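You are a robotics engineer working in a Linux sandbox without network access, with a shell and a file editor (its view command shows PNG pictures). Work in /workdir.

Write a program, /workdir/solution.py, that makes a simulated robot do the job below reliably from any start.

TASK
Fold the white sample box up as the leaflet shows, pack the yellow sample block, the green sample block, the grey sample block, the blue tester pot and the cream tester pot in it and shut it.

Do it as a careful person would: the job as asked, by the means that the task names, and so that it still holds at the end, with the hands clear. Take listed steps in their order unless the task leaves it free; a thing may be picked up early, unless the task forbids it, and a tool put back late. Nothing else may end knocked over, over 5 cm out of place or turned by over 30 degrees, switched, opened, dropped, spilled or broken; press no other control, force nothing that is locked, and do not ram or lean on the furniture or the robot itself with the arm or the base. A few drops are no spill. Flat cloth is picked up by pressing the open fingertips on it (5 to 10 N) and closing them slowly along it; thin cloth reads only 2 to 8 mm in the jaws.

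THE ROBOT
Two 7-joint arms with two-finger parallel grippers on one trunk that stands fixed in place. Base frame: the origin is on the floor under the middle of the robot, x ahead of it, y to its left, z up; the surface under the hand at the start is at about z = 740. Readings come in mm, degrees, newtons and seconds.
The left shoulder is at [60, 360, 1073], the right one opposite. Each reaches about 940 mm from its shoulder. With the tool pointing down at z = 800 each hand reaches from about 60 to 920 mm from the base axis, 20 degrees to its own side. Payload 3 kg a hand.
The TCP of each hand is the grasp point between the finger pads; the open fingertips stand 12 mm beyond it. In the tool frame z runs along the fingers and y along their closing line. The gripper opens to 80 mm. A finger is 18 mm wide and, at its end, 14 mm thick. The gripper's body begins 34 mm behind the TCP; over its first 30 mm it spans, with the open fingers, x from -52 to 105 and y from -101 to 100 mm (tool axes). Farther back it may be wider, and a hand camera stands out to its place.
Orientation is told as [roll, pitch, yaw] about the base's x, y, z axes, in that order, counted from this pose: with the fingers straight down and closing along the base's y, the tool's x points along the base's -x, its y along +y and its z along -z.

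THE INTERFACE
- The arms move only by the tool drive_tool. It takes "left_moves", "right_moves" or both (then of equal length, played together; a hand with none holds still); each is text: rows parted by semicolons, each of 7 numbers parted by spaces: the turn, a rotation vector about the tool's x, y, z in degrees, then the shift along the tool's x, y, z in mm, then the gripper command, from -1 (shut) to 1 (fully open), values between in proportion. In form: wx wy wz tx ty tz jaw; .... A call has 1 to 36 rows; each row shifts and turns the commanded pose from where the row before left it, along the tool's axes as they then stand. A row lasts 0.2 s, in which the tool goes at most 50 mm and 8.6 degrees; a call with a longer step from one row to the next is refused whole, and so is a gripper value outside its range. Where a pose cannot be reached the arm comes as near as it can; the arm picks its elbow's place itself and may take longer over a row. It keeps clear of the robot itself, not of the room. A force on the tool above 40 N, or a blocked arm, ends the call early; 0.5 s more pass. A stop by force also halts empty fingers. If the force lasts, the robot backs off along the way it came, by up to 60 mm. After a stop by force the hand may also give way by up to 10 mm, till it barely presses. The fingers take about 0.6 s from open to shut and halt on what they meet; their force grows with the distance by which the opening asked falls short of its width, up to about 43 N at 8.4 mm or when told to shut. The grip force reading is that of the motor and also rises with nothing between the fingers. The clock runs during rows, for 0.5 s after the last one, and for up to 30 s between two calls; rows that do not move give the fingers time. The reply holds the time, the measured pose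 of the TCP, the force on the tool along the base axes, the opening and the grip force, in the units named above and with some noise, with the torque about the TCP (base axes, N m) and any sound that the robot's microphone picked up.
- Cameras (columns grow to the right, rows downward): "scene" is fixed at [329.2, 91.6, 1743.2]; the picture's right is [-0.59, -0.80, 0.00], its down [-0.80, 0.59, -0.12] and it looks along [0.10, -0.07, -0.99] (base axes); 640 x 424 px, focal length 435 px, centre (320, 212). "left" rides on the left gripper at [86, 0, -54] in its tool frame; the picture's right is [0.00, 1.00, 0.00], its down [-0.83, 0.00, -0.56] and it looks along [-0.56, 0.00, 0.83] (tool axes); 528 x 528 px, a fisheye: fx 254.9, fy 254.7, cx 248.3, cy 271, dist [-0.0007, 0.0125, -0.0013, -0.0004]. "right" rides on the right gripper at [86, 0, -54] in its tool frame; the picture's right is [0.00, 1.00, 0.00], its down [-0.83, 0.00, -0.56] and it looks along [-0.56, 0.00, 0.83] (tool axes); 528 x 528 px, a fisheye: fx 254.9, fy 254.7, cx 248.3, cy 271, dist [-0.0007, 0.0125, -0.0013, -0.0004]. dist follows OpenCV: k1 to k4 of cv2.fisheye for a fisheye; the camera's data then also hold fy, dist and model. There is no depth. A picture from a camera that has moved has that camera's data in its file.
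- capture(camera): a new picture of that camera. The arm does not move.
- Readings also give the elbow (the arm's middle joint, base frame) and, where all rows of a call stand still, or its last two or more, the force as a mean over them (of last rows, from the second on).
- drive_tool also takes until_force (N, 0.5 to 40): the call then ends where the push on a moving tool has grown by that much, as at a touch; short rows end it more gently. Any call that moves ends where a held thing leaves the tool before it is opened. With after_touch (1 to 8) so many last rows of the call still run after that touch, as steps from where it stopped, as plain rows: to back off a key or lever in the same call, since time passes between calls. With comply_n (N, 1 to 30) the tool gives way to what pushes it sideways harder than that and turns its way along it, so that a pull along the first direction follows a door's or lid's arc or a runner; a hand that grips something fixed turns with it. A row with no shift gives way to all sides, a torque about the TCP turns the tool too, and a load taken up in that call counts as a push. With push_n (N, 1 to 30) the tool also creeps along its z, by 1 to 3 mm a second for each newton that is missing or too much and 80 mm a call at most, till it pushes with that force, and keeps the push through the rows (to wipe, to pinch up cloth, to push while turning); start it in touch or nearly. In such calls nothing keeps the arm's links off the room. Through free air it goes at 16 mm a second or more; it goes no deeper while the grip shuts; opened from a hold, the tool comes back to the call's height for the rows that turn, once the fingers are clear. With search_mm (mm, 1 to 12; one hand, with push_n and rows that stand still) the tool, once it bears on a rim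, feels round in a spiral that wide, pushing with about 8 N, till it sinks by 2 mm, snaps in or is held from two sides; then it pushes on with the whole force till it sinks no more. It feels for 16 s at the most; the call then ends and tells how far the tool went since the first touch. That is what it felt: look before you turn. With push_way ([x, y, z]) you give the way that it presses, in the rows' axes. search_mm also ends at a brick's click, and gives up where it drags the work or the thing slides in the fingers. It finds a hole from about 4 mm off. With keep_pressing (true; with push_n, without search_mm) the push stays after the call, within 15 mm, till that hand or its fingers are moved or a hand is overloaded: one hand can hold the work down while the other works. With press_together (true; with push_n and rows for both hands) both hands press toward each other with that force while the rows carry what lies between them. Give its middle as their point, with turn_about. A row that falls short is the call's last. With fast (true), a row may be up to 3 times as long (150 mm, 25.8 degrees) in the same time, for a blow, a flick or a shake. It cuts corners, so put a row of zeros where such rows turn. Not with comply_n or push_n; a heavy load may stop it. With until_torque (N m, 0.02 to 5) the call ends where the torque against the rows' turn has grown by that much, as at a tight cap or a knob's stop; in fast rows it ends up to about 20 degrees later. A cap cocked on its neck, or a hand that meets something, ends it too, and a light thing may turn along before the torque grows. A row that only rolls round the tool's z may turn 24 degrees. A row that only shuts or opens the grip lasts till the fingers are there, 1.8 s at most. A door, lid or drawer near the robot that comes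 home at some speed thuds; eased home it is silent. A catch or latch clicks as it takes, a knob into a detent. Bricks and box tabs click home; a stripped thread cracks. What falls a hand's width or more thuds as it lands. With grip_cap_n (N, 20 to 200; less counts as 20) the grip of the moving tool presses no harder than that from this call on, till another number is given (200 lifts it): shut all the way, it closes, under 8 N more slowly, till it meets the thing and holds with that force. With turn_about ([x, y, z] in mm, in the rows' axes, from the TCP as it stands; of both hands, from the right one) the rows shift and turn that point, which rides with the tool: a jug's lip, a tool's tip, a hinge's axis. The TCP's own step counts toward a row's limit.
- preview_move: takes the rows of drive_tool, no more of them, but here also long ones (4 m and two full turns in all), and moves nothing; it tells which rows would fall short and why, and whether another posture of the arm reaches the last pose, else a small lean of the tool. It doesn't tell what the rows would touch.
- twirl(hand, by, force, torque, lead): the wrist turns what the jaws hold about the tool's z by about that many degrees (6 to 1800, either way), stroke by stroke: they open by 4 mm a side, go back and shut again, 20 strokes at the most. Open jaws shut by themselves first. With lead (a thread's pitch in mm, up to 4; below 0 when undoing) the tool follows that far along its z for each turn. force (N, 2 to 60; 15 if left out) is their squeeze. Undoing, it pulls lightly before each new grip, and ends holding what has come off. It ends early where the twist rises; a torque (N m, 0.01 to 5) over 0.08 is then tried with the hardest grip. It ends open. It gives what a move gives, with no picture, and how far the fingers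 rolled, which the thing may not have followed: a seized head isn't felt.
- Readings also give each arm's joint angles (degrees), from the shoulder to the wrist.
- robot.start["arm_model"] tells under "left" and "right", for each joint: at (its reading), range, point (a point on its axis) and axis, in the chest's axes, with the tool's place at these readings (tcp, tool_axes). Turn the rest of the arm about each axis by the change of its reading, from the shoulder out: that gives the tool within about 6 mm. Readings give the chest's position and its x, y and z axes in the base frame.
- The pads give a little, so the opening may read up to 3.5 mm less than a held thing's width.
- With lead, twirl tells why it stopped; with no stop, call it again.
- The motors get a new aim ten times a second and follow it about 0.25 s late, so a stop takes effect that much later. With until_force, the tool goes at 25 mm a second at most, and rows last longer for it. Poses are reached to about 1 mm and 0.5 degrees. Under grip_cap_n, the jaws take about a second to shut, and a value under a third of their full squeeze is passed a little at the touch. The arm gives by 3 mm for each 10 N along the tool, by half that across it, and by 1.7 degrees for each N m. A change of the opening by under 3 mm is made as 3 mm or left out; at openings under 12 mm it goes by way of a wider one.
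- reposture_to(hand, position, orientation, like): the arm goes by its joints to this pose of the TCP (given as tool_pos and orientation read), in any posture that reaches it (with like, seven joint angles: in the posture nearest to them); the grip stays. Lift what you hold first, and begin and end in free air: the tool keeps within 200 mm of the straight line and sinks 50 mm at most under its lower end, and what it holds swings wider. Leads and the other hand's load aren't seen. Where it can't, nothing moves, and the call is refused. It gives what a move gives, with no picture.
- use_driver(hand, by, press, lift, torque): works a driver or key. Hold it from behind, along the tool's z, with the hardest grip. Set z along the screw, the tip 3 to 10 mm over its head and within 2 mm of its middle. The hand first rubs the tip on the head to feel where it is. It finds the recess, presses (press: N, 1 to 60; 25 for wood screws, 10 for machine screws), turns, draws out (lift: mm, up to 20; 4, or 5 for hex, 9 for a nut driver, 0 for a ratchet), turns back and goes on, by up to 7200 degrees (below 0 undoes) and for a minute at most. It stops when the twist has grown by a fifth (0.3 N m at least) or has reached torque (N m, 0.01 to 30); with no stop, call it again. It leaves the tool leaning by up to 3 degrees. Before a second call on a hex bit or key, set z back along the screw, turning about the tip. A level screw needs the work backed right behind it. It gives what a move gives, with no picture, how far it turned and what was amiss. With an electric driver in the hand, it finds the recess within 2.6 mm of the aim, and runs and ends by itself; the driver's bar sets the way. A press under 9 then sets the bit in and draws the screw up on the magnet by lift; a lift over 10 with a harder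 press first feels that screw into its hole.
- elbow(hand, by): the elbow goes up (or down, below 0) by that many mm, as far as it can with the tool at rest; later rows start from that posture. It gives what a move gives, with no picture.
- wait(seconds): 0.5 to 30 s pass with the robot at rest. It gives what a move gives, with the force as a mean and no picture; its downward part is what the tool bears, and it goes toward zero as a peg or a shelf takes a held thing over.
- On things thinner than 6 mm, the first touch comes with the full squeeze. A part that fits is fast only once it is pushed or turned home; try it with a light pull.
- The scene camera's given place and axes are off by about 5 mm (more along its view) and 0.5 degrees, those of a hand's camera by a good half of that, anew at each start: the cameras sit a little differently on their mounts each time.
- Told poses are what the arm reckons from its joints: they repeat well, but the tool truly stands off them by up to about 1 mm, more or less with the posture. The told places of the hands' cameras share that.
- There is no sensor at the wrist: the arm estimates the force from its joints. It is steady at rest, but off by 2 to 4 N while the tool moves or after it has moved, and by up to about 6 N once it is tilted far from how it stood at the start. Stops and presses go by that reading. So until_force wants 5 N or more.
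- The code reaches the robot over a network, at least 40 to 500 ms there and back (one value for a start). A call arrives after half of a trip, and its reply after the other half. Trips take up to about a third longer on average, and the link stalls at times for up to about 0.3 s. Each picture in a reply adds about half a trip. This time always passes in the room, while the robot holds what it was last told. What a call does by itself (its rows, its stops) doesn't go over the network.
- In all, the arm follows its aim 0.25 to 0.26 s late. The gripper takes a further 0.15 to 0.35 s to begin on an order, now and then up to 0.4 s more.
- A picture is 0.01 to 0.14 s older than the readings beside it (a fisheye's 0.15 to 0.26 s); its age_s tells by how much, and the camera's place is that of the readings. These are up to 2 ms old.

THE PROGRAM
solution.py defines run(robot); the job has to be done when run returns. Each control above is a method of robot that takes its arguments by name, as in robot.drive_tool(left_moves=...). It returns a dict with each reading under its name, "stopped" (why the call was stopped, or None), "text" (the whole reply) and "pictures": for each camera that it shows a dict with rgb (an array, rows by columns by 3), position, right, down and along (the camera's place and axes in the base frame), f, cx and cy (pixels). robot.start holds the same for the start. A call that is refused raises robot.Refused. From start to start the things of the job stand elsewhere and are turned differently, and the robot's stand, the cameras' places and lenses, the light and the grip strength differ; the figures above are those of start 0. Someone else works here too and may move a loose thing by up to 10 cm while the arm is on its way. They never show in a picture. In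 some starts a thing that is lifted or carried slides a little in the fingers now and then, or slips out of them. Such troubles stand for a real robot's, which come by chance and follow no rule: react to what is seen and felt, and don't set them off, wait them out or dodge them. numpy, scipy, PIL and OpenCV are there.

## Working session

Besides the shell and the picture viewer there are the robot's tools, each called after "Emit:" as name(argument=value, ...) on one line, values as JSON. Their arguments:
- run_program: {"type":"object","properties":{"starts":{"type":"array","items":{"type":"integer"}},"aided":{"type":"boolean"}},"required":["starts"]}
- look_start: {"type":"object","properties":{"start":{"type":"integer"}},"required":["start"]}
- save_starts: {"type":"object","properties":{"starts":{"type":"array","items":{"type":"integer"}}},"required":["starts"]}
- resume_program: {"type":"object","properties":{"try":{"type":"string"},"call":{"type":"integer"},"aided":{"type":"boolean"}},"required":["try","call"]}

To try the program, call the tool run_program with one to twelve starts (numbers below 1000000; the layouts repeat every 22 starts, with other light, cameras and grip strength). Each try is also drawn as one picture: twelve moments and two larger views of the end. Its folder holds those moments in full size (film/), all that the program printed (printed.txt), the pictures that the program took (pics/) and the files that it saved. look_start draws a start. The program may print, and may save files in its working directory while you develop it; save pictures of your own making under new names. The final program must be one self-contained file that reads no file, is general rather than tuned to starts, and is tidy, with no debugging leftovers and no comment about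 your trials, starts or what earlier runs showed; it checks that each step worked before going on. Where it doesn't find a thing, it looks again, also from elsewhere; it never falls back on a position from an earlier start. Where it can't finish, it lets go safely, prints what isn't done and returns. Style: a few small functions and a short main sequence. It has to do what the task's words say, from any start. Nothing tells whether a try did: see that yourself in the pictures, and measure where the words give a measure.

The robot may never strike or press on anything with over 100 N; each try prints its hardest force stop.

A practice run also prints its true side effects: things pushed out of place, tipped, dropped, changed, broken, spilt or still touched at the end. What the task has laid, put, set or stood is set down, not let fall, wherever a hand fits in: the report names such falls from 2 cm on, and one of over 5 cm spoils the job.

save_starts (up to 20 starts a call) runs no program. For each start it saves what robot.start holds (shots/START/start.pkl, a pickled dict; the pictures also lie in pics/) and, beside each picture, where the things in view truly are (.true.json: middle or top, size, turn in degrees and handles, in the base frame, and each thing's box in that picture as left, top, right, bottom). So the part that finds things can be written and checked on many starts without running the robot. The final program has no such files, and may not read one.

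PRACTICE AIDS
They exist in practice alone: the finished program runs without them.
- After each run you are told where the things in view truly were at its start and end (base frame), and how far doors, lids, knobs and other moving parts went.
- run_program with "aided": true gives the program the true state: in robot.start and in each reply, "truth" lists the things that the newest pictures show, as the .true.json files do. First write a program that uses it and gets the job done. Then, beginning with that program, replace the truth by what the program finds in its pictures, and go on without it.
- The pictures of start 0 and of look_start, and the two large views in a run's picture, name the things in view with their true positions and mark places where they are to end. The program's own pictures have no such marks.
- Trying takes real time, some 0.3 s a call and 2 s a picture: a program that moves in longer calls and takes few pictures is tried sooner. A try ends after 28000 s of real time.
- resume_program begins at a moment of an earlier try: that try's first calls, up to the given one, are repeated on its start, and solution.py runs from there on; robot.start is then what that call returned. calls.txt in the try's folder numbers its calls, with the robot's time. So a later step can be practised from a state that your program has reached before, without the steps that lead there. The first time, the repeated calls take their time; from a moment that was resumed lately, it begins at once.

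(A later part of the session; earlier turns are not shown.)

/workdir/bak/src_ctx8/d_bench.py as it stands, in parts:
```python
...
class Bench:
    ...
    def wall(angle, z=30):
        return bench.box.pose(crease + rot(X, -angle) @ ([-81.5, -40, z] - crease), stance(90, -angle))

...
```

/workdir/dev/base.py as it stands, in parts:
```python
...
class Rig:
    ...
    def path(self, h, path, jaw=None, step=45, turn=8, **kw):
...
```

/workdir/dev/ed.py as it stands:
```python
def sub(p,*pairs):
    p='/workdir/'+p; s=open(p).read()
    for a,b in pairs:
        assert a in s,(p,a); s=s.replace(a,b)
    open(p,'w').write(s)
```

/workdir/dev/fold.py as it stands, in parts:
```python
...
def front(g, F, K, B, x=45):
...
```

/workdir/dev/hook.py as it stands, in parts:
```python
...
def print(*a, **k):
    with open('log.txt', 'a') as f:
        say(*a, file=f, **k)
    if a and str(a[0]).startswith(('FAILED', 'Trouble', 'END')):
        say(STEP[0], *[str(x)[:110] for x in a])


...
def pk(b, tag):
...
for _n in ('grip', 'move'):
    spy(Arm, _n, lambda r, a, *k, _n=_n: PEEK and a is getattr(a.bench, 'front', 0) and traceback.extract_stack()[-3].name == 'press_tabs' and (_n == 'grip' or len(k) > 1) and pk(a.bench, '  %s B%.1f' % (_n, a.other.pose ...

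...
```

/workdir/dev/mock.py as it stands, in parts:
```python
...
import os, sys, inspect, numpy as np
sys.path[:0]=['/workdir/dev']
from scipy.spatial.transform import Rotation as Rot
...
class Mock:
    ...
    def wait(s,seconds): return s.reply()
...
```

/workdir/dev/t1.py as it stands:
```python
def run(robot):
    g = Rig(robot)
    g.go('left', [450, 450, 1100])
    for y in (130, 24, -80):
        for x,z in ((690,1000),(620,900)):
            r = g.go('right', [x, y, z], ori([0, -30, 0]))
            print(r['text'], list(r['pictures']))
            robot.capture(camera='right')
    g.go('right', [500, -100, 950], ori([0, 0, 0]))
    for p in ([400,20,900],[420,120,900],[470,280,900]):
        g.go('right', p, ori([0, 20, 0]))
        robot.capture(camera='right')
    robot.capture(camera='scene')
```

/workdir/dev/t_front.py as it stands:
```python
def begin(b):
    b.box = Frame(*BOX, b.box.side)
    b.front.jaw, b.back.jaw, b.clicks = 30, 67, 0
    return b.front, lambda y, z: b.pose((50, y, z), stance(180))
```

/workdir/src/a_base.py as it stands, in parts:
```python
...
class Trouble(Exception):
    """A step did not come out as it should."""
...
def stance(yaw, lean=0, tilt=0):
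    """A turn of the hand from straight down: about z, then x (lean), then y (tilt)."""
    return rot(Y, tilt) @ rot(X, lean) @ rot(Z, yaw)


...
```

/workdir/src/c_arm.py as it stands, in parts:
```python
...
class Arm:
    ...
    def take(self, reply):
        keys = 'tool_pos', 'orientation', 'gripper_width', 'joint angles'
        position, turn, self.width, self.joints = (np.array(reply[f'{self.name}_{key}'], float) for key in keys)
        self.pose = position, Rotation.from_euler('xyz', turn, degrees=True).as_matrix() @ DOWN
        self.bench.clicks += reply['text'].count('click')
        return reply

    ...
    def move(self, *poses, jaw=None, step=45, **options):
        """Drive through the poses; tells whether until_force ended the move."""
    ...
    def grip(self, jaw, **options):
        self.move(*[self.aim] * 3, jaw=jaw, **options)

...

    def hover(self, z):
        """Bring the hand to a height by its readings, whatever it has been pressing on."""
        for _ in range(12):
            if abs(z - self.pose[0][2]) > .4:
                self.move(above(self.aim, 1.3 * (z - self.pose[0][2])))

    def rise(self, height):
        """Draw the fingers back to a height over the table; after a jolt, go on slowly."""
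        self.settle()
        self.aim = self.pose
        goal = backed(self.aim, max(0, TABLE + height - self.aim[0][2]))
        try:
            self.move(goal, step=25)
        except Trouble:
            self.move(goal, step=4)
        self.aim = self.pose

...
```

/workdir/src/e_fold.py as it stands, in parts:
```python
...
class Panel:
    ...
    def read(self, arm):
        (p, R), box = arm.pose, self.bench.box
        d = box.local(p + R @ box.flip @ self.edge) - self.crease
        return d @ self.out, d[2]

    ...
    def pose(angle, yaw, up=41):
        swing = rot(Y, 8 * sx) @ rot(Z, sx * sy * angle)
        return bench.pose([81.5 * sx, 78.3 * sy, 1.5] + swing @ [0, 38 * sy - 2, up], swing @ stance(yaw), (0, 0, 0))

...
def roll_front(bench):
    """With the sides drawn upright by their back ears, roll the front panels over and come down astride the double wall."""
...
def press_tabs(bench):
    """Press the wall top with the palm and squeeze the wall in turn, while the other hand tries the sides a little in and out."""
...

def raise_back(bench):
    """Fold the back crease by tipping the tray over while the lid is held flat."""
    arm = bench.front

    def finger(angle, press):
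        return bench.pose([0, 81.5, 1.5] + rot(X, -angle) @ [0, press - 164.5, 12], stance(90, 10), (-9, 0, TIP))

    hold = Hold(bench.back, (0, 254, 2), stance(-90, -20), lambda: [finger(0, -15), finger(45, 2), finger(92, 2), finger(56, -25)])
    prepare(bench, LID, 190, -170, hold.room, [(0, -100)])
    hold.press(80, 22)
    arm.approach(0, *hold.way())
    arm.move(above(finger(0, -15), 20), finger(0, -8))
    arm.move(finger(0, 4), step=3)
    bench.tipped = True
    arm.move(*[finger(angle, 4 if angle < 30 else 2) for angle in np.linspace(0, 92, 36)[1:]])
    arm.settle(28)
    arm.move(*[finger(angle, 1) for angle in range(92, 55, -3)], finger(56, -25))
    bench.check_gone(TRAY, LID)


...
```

```bash
cd /workdir; cat dev/mkt; diff bak/src_ctx11/e_fold.py src/e_fold.py; cat /tmp/t1.py; cat dev/t_front.py
```

```text
#!/bin/bash
# dev/mkt RUN:START "(x,y,yaw)" testfile
cd /workdir; ./mk $1 7 7 >/dev/null; cat dev/t_front.py $3 >> solution.py; echo "BOX = $2" >> solution.py
36c36,38
<     arm.move(panel.at(L + 7, 60), panel.at(L + 7, 5), jaw=0)
---
>     arm.move(panel.at(L + 7, 60))
>     arm.grip(0, grip_cap_n=200)
>     arm.move(panel.at(L + 7, 5))
76c78,79
<     arm.grip(0, grip_cap_n=20)
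---
>     with suppress(Trouble):
>         arm.grip(0, grip_cap_n=20)
80d82
<     arm.grip(0)
149,150c151,152
< def fold_front(bench):
<     """With the sides drawn upright by their back ears, roll the front wall over and press its tabs home."""
---
> def roll_front(bench):
>     """With the sides drawn upright by their back ears, roll the front panels over and come down astride the double wall."""
160,161c162,165
<     hold.press(78)
<     bench.back.press(26, 67)
---
>     hold.press(78, 20)
>     with suppress(Trouble):
>         bench.back.press(20, 67)
>     bench.back.press(24)
164,166c168,171
<     arm.move(wall.at(109, .5))
<     arm.move(wall.at(97, 1), *wall.lifting(10, 87)[2:], step=6)
<     arm.move(*[finger(angle, 14) for angle in range(0, 40, 5)], step=8)
---
>     for low, end in ((10, 66), (15, 87)):
>         arm.move(wall.at(109, 60), wall.at(109, 6), step=20)
>         arm.move(wall.at(108, 3), wall.at(105, 1.3), wall.at(97, 1.3), *wall.lifting(low, end)[2:], step=8)
>     arm.move(*[finger(angle, 14) for angle in range(20, 40, 5)], step=8)
170,183c175,208
<         arm.move(*[finger(angle, jaw / 2)] * 3, jaw=jaw)
<     arm.move(bench.pose((50, -68.4, 12.5), turn), step=4)
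<     bench.back.rise(72)
<     for _ in range(4):
<         arm.move(*[bench.pose((50, -78.2, 14.5), turn)] * 4, jaw=0, grip_cap_n=200)
<         if arm.width < 6:
<             raise Trouble('the front wall is not between the fingers')
<         arm.grip(14)
<         arm.touch(bench.pose((50, -78.2, 1), turn), 12)
<         arm.move(*[arm.aim] * 8, push_n=22)
<         arm.aim = arm.pose
<         if bench.clicks:
<             return arm.grip(40)
<     raise Trouble('the tabs did not click home')
---
>         with suppress(Trouble):
>             arm.move(*[finger(angle, jaw / 2)] * 3, jaw=jaw)
>     with suppress(Trouble):
>         arm.move(bench.pose((50, -68.4, 12.5), turn), step=4)
> 
> 
> def press_tabs(bench):
>     """Press the wall top with the palm and squeeze the wall in turn, while the other hand tries the sides a little in and out."""
>     arm, lowest = bench.front, bench.back.pose[0][2]
> 
>     def palm(z):
>         return bench.pose((50, -78.2, z), stance(180))
> 
>     arm.move(*[palm(14.5)] * 4, jaw=0, grip_cap_n=200)
>     for ease in (1.3, 1.3, 2.3, 3.5, .6, .6, 1.8, 6) if arm.width > 6 else ():
>         with suppress(Trouble):
>             bench.back.hover(lowest + ease)
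>             arm.grip(arm.width + 5)
>             arm.move(palm(6), palm(0), palm(0), step=2)
>             if bench.clicks:
>                 return
>             arm.move(palm(3))
>             arm.grip(0)
> 
> 
> def fold_front(bench):
>     if not bench.clicks:
>         roll_front(bench)
>         press_tabs(bench)
>         bench.back.press(15)
>         bench.front.grip(30)
>         bench.front.rise(130)
>     if not bench.clicks:
>         raise Trouble('the tabs did not click home')


def test(b):
    arm, at = begin(b)
    press_tabs(b)
    b.back.press(15)
    arm.grip(30)
    arm.rise(130)
    pk(b, 'end')


def begin(b):
    b.box = Frame(*BOX, b.box.side)
    b.front.jaw, b.back.jaw, b.clicks = 30, 67, 0
    return b.front, lambda y, z: b.pose((50, y, z), stance(180))
```

```bash
cd /workdir && ls runs | tail -22; for r in runs/082* runs/085* runs/086* runs/087*; do echo "== $r"; cut -c1-150 $r/log.txt | head -40; done
```

```text
079_start4
079_start6
079_start7
080_start10
081_start0
081_start10
081_start16
081_start20
081_start21
081_start5
082_start10
083_start0
083_start10
083_start18
083_start20
084_start10
084_start18
084_start20
084_start21
085_start21
086_start21
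087_start21
== runs/082_start10
      start tip [ 49.8 -66.1  14.7] w 30.6 F [-0. -1.  5.] fw=90 iw=73 lbe=94 lfe=90 ls=92 rs=20 wt=79
      squeezed tip [ 49.6 -80.   12.8] w 9.2 F [-5.  3.  2.] fw=90 iw=110 lbe=88 lfe=90 ls=92 rs=20 wt=70
      touch tip [ 50.6 -78.7   6.1] w 14.4 F [-2. -1.  2.] fw=90 iw=106 lbe=88 lfe=90 ls=92 rs=20 wt=69
      press tip [ 50.6 -78.3   5.9] w 14.2 F [-5.  2. 23.] fw=90 iw=105 lbe=88 lfe=90 ls=92 rs=20 wt=70
== runs/085_start21
start [-66.6  14.5] w 29.7 fw=88.5 wt=97.6 iw=53.5 ls=91.7 rs=90.0 lfe=89.6 rfe=89.5 tab(-52.3 7.5) clicks 0
squeezed [-79.1  14.3] w 9.2 fw=89.9 wt=70.9 iw=109.2 ls=91.9 rs=91.8 lfe=89.6 rfe=89.6 tab(-75.3 3.9) clicks 0
loose [-79.2  14.5] w 14.3 fw=89.7 wt=70.9 iw=107.7 ls=91.9 rs=91.9 lfe=89.6 rfe=89.6 tab(-74.1 3.9) clicks 0
landed -79.0 [-80.3   5.6] w 14.3 fw=89.6 wt=71.9 iw=106.8 ls=91.9 rs=91.9 lfe=89.6 rfe=89.6 tab(-74.2 3.8) clicks 0
landed -81.0 [-81.    5.6] w 14.3 fw=89.8 wt=71.2 iw=107.5 ls=91.9 rs=91.8 lfe=89.6 rfe=89.6 tab(-74.2 3.9) clicks 0
landed -83.0 [-82.3   5.6] w 14.6 fw=89.9 wt=70.8 iw=109.0 ls=91.9 rs=91.8 lfe=89.6 rfe=89.6 tab(-75.1 3.9) clicks 0
landed -85.0 [-83.    5.8] w 14.8 fw=89.9 wt=70.6 iw=109.5 ls=91.9 rs=91.8 lfe=89.6 rfe=89.6 tab(-75.4 3.9) clicks 0
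== runs/086_start21
low [-68.1   4.3] w 30.0 fw=88.7 wt=97.4 iw=61.1 ls=91.7 rs=90.0 tab(-57.8 4.7) clicks 0
squeezed [-77.2   5.4] w 15.7 fw=89.2 wt=71.6 iw=101.9 ls=91.8 rs=91.5 tab(-69.9 4.2) clicks 0
loose [-80.6   5.8] w 14.0 fw=89.7 wt=73.7 iw=105.1 ls=91.7 rs=91.6 lfe=89.6 rfe=89.6 tab(-74.2 3.6) clicks 0
    >> call 418 ['heard: click, click']
squeezed [-80.2   4.9] w 9.2 fw=90.1 wt=81.2 iw=99.3 ls=91.7 rs=91.6 lfe=89.6 rfe=89.6 tab(-75.4 2.7) clicks 2
loose [-80.6   4.8] w 14.3 fw=89.5 wt=81.3 iw=97.7 ls=91.7 rs=91.6 lfe=89.6 rfe=89.6 tab(-74.2 2.8) clicks 2
== runs/087_start21
  move B44.2 [-79.2  14.2] w 9.0 fw=90.0 wt=69.3 iw=110.8 ls=91.9 rs=91.6 lfe=89.6 rfe=89.6 tab(-75.4 4.0) clicks 0
  grip B45.2 [-78.7  14.2] w 14.3 fw=89.4 wt=70.6 iw=103.4 ls=91.8 rs=91.7 lfe=89.6 rfe=89.6 tab(-70.4 4.3) clicks 0
  move B45.2 [-78.8   5.7] w 14.6 fw=89.3 wt=71.1 iw=102.7 ls=91.8 rs=91.8 tab(-70.2 4.3) clicks 0
  grip B45.2 [-80.8   5.9] w 9.0 fw=90.0 wt=70.2 iw=109.9 ls=91.8 rs=91.8 lfe=89.6 rfe=89.6 tab(-75.4 3.9) clicks 0
  grip B45.2 [-80.7   5.9] w 14.3 fw=89.5 wt=70.0 iw=105.1 ls=91.8 rs=91.8 lfe=89.6 rfe=89.6 tab(-71.3 4.2) clicks 0
  move B45.2 [-79.7   5.6] w 14.0 fw=89.6 wt=70.7 iw=104.0 ls=91.9 rs=91.9 lfe=89.6 tab(-70.9 4.2) clicks 0
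    !! call 438 ['grip:327', 'g:1349'] stopped in row 1 (left hand): the force on the tool passed its limit a [] [-28, 49, 51, 126, -67, 40, -102] [-3
  grip B46.8 [-80.8   6. ] w 15.1 fw=89.2 wt=71.6 iw=101.3 ls=91.3 rs=91.6 lfe=89.6 tab(-69.5 4.3) clicks 0
  move B46.8 [-77.7   5.7] w 15.1 fw=89.2 wt=71.7 iw=101.3 ls=89.6 rs=91.0 lfe=89.6 tab(-69.5 4.3) clicks 0
  grip B46.8 [-77.9   5.8] w 9.0 fw=90.0 wt=70.8 iw=109.4 ls=89.6 rs=90.8 lfe=89.6 rfe=89.6 tab(-75.4 3.9) clicks 0
  grip B48.1 [-77.8   5.9] w 14.0 fw=89.8 wt=69.7 iw=108.5 ls=89.5 rs=90.7 lfe=89.6 rfe=89.6 tab(-73.8 4.0) clicks 0
  move B48.1 [-77.2   5.7] w 14.0 fw=89.9 wt=69.9 iw=108.2 ls=88.3 rs=88.3 lfe=89.7 rfe=89.6 tab(-73.7 4.0) clicks 0
  grip B48.1 [-77.3   5.8] w 9.2 fw=89.8 wt=73.8 iw=106.5 ls=88.5 rs=88.5 lfe=89.6 rfe=89.6 tab(-75.4 3.6) clicks 0
  grip B45.1 [-77.3   6.1] w 14.3 fw=89.6 wt=74.9 iw=103.9 ls=89.7 rs=90.7 lfe=89.6 rfe=89.6 tab(-74.2 3.5) clicks 0
    >> call 478 ['heard: click, click']
  move B45.1 [-77.1   4.6] w 14.3 fw=90.1 wt=81.2 iw=97.9 ls=89.9 rs=90.6 lfe=89.7 rfe=89.7 tab(-74.2 2.7) clicks 2
end [-77.8 113.4] w 30.2 fw=89.5 wt=81.2 iw=97.8 ls=89.9 rs=89.6 lfe=89.6 rfe=89.6 tab(-74.2 2.8) clicks 2
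```

```bash
cd /workdir && cp -r src bak/src_ctx12 && cat > /tmp/t1.py <<'EOF'


def test(b):
    arm, at = begin(b)
    pk(b, 'start')
    b.back.rise(72)
    pk(b, 'released')
    arm.move(*[at(-78.2, 14.5)] * 6, jaw=9.8)
    pk(b, 'closed')
    for z in (4, 2, 0, -2):
        arm.move(at(-78.2, z), at(-78.2, z), step=2)
        pk(b, 'pressed %d' % z)
        print('   F', b.robot.wait(seconds=.5)[arm.name + '_wrist_force'])
        if b.clicks:
            break
    arm.move(at(-78.2, 10))
    pk(b, 'up')
    arm.grip(30)
    arm.rise(130)
    pk(b, 'end')
EOF
PEEK=1 dev/mkt 84:21 "(474.1,32.0,5.9)" /tmp/t1.py
```

```text
(no output)
```

Emit:
resume_program(try="084_start21", call=454, aided=true)

```text
start 21: the program ran to its end; ended at 1050 s after 42 calls; force stops 0; side effects: none; picture: runs/088_start21/film.png
truly, at the start (base frame, mm): white sample box middle [441.0, -51.0, 741.0], turned 159.0 degrees; yellow sample block middle [570.0, 179.0, 749.0], turned -111.0 degrees; white sample box inside top [440.0, -52.0, 743.0], turned 159.0 degrees; green sample block middle [633.0, 22.0, 751.0], turned 135.0 degrees; grey sample block middle [620.0, -140.0, 749.0], turned -78.0 degrees; blue tester pot middle [590.0, -207.0, 749.0], turned -85.0 degrees; cream tester pot middle [626.0, 102.0, 749.0], turned 24.0 degrees; white sample box left lid wing middle [455.0, -279.0, 741.0], turned to 0.0 degrees (shut 90.0, open 0.0); sprayer pump barrel middle [854.0, 343.0, 815.0], turned -60.0 degrees; white sample box left back ear middle [501.0, -186.0, 741.0], turned to 0.0 degrees (shut 90.0, open 0.0); orange scrap tray middle [590.0, 430.0, 752.0], turned -90.0 degrees; white sample box inner wall middle [498.0, 97.0, 741.0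], turned to -0.0 degrees (shut 90.0, open 0.0); white sample box lid middle [367.0, -242.0, 741.0], turned to -0.0 degrees (shut 90.0, open 0.0); white sample box wall top middle [488.0, 72.0, 741.0], turned to -0.0 degrees (shut 90.0, open 0.0); white sample box left front ear middle [577.0, 12.0, 741.0], turned to -0.0 degrees (shut 90.0, open 0.0); white sample box lid flap middle [333.0, -332.0, 741.0], turned to 0.0 degrees (shut 90.0, open 0.0)
truly, at the end (base frame, mm): white sample box middle [473.0, 33.0, 742.0], turned -174.0 degrees; yellow sample block middle [557.0, 279.0, 749.0], turned -82.0 degrees; white sample box inside top [473.0, 32.0, 743.0], turned -174.0 degrees; green sample block middle [647.0, 242.0, 749.0], turned -172.0 degrees; grey sample block middle [700.0, -125.0, 749.0], turned 9.0 degrees; cream tester pot middle [662.0, 148.0, 749.0], turned 20.0 degrees; white sample box back wall middle [484.0, -71.0, 742.0], turned to 0.0 degrees (shut 90.0, open 0.0); white sample box left back ear middle [537.0, -40.0, 766.0], turned to 86.4 degrees (shut 90.0, open 0.0); white sample box right back ear middle [426.0, -52.0, 766.0], turned to 86.4 degrees (shut 90.0, open 0.0); white sample box wall top middle [465.0, 111.0, 790.0], turned to 69.6 degrees (shut 90.0, open 0.0); white sample box left front ear middle [518.0, 117.0, 766.0], turned to 89.6 degrees (shut 90.0, open 0.0); white sample box inner wall middle [465.0, 108.0, 768.0], turned to 108.8 degrees (shut 90.0, open 0.0); white sample box front wall middle [464.0, 115.0, 765.0], turned to 89.8 degrees (shut 90.0, open 0.0); white sample box left side middle [555.0, 42.0, 765.0], turned to 88.3 degrees (shut 90.0, open 0.0); white sample box right side middle [391.0, 25.0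, 765.0], turned to 88.3 degrees (shut 90.0, open 0.0); white sample box lid middle [495.0, -171.0, 742.0], turned to -0.1 degrees (shut 90.0, open 0.0)
truly, parts that move: white sample box left lid wing turns from 90 (shut) to 0 (open) degrees: 0 at the start, 0 to 0.1 on the way, 0.1 at the end; white sample box left back ear turns from 90 (shut) to 0 (open) degrees: 0 at the start, 0 to 96 on the way, 86.4 at the end; white sample box inner wall turns from 90 (shut) to 0 (open) degrees: -0 at the start, -0 to 108.9 on the way, 108.8 at the end; white sample box lid turns from 90 (shut) to 0 (open) degrees: -0 at the start, -0.1 to -0 on the way, -0.1 at the end; white sample box wall top turns from 90 (shut) to 0 (open) degrees: -0 at the start, -0 to 97.6 on the way, 69.6 at the end; white sample box left front ear turns from 90 (shut) to 0 (open) degrees: -0 at the start, -0 to 90 on the way, 89.6 at the end; white sample box lid flap turns from 90 (shut) to 0 (open) degrees: 0 at the start, 0 to 0 on the way, 0 at the end; white sample box front wall turns from 90 (shut) to 0 (open) degrees: 88.5 at the start, 88.5 to 90.5 on the way, 89.8 at the end
```

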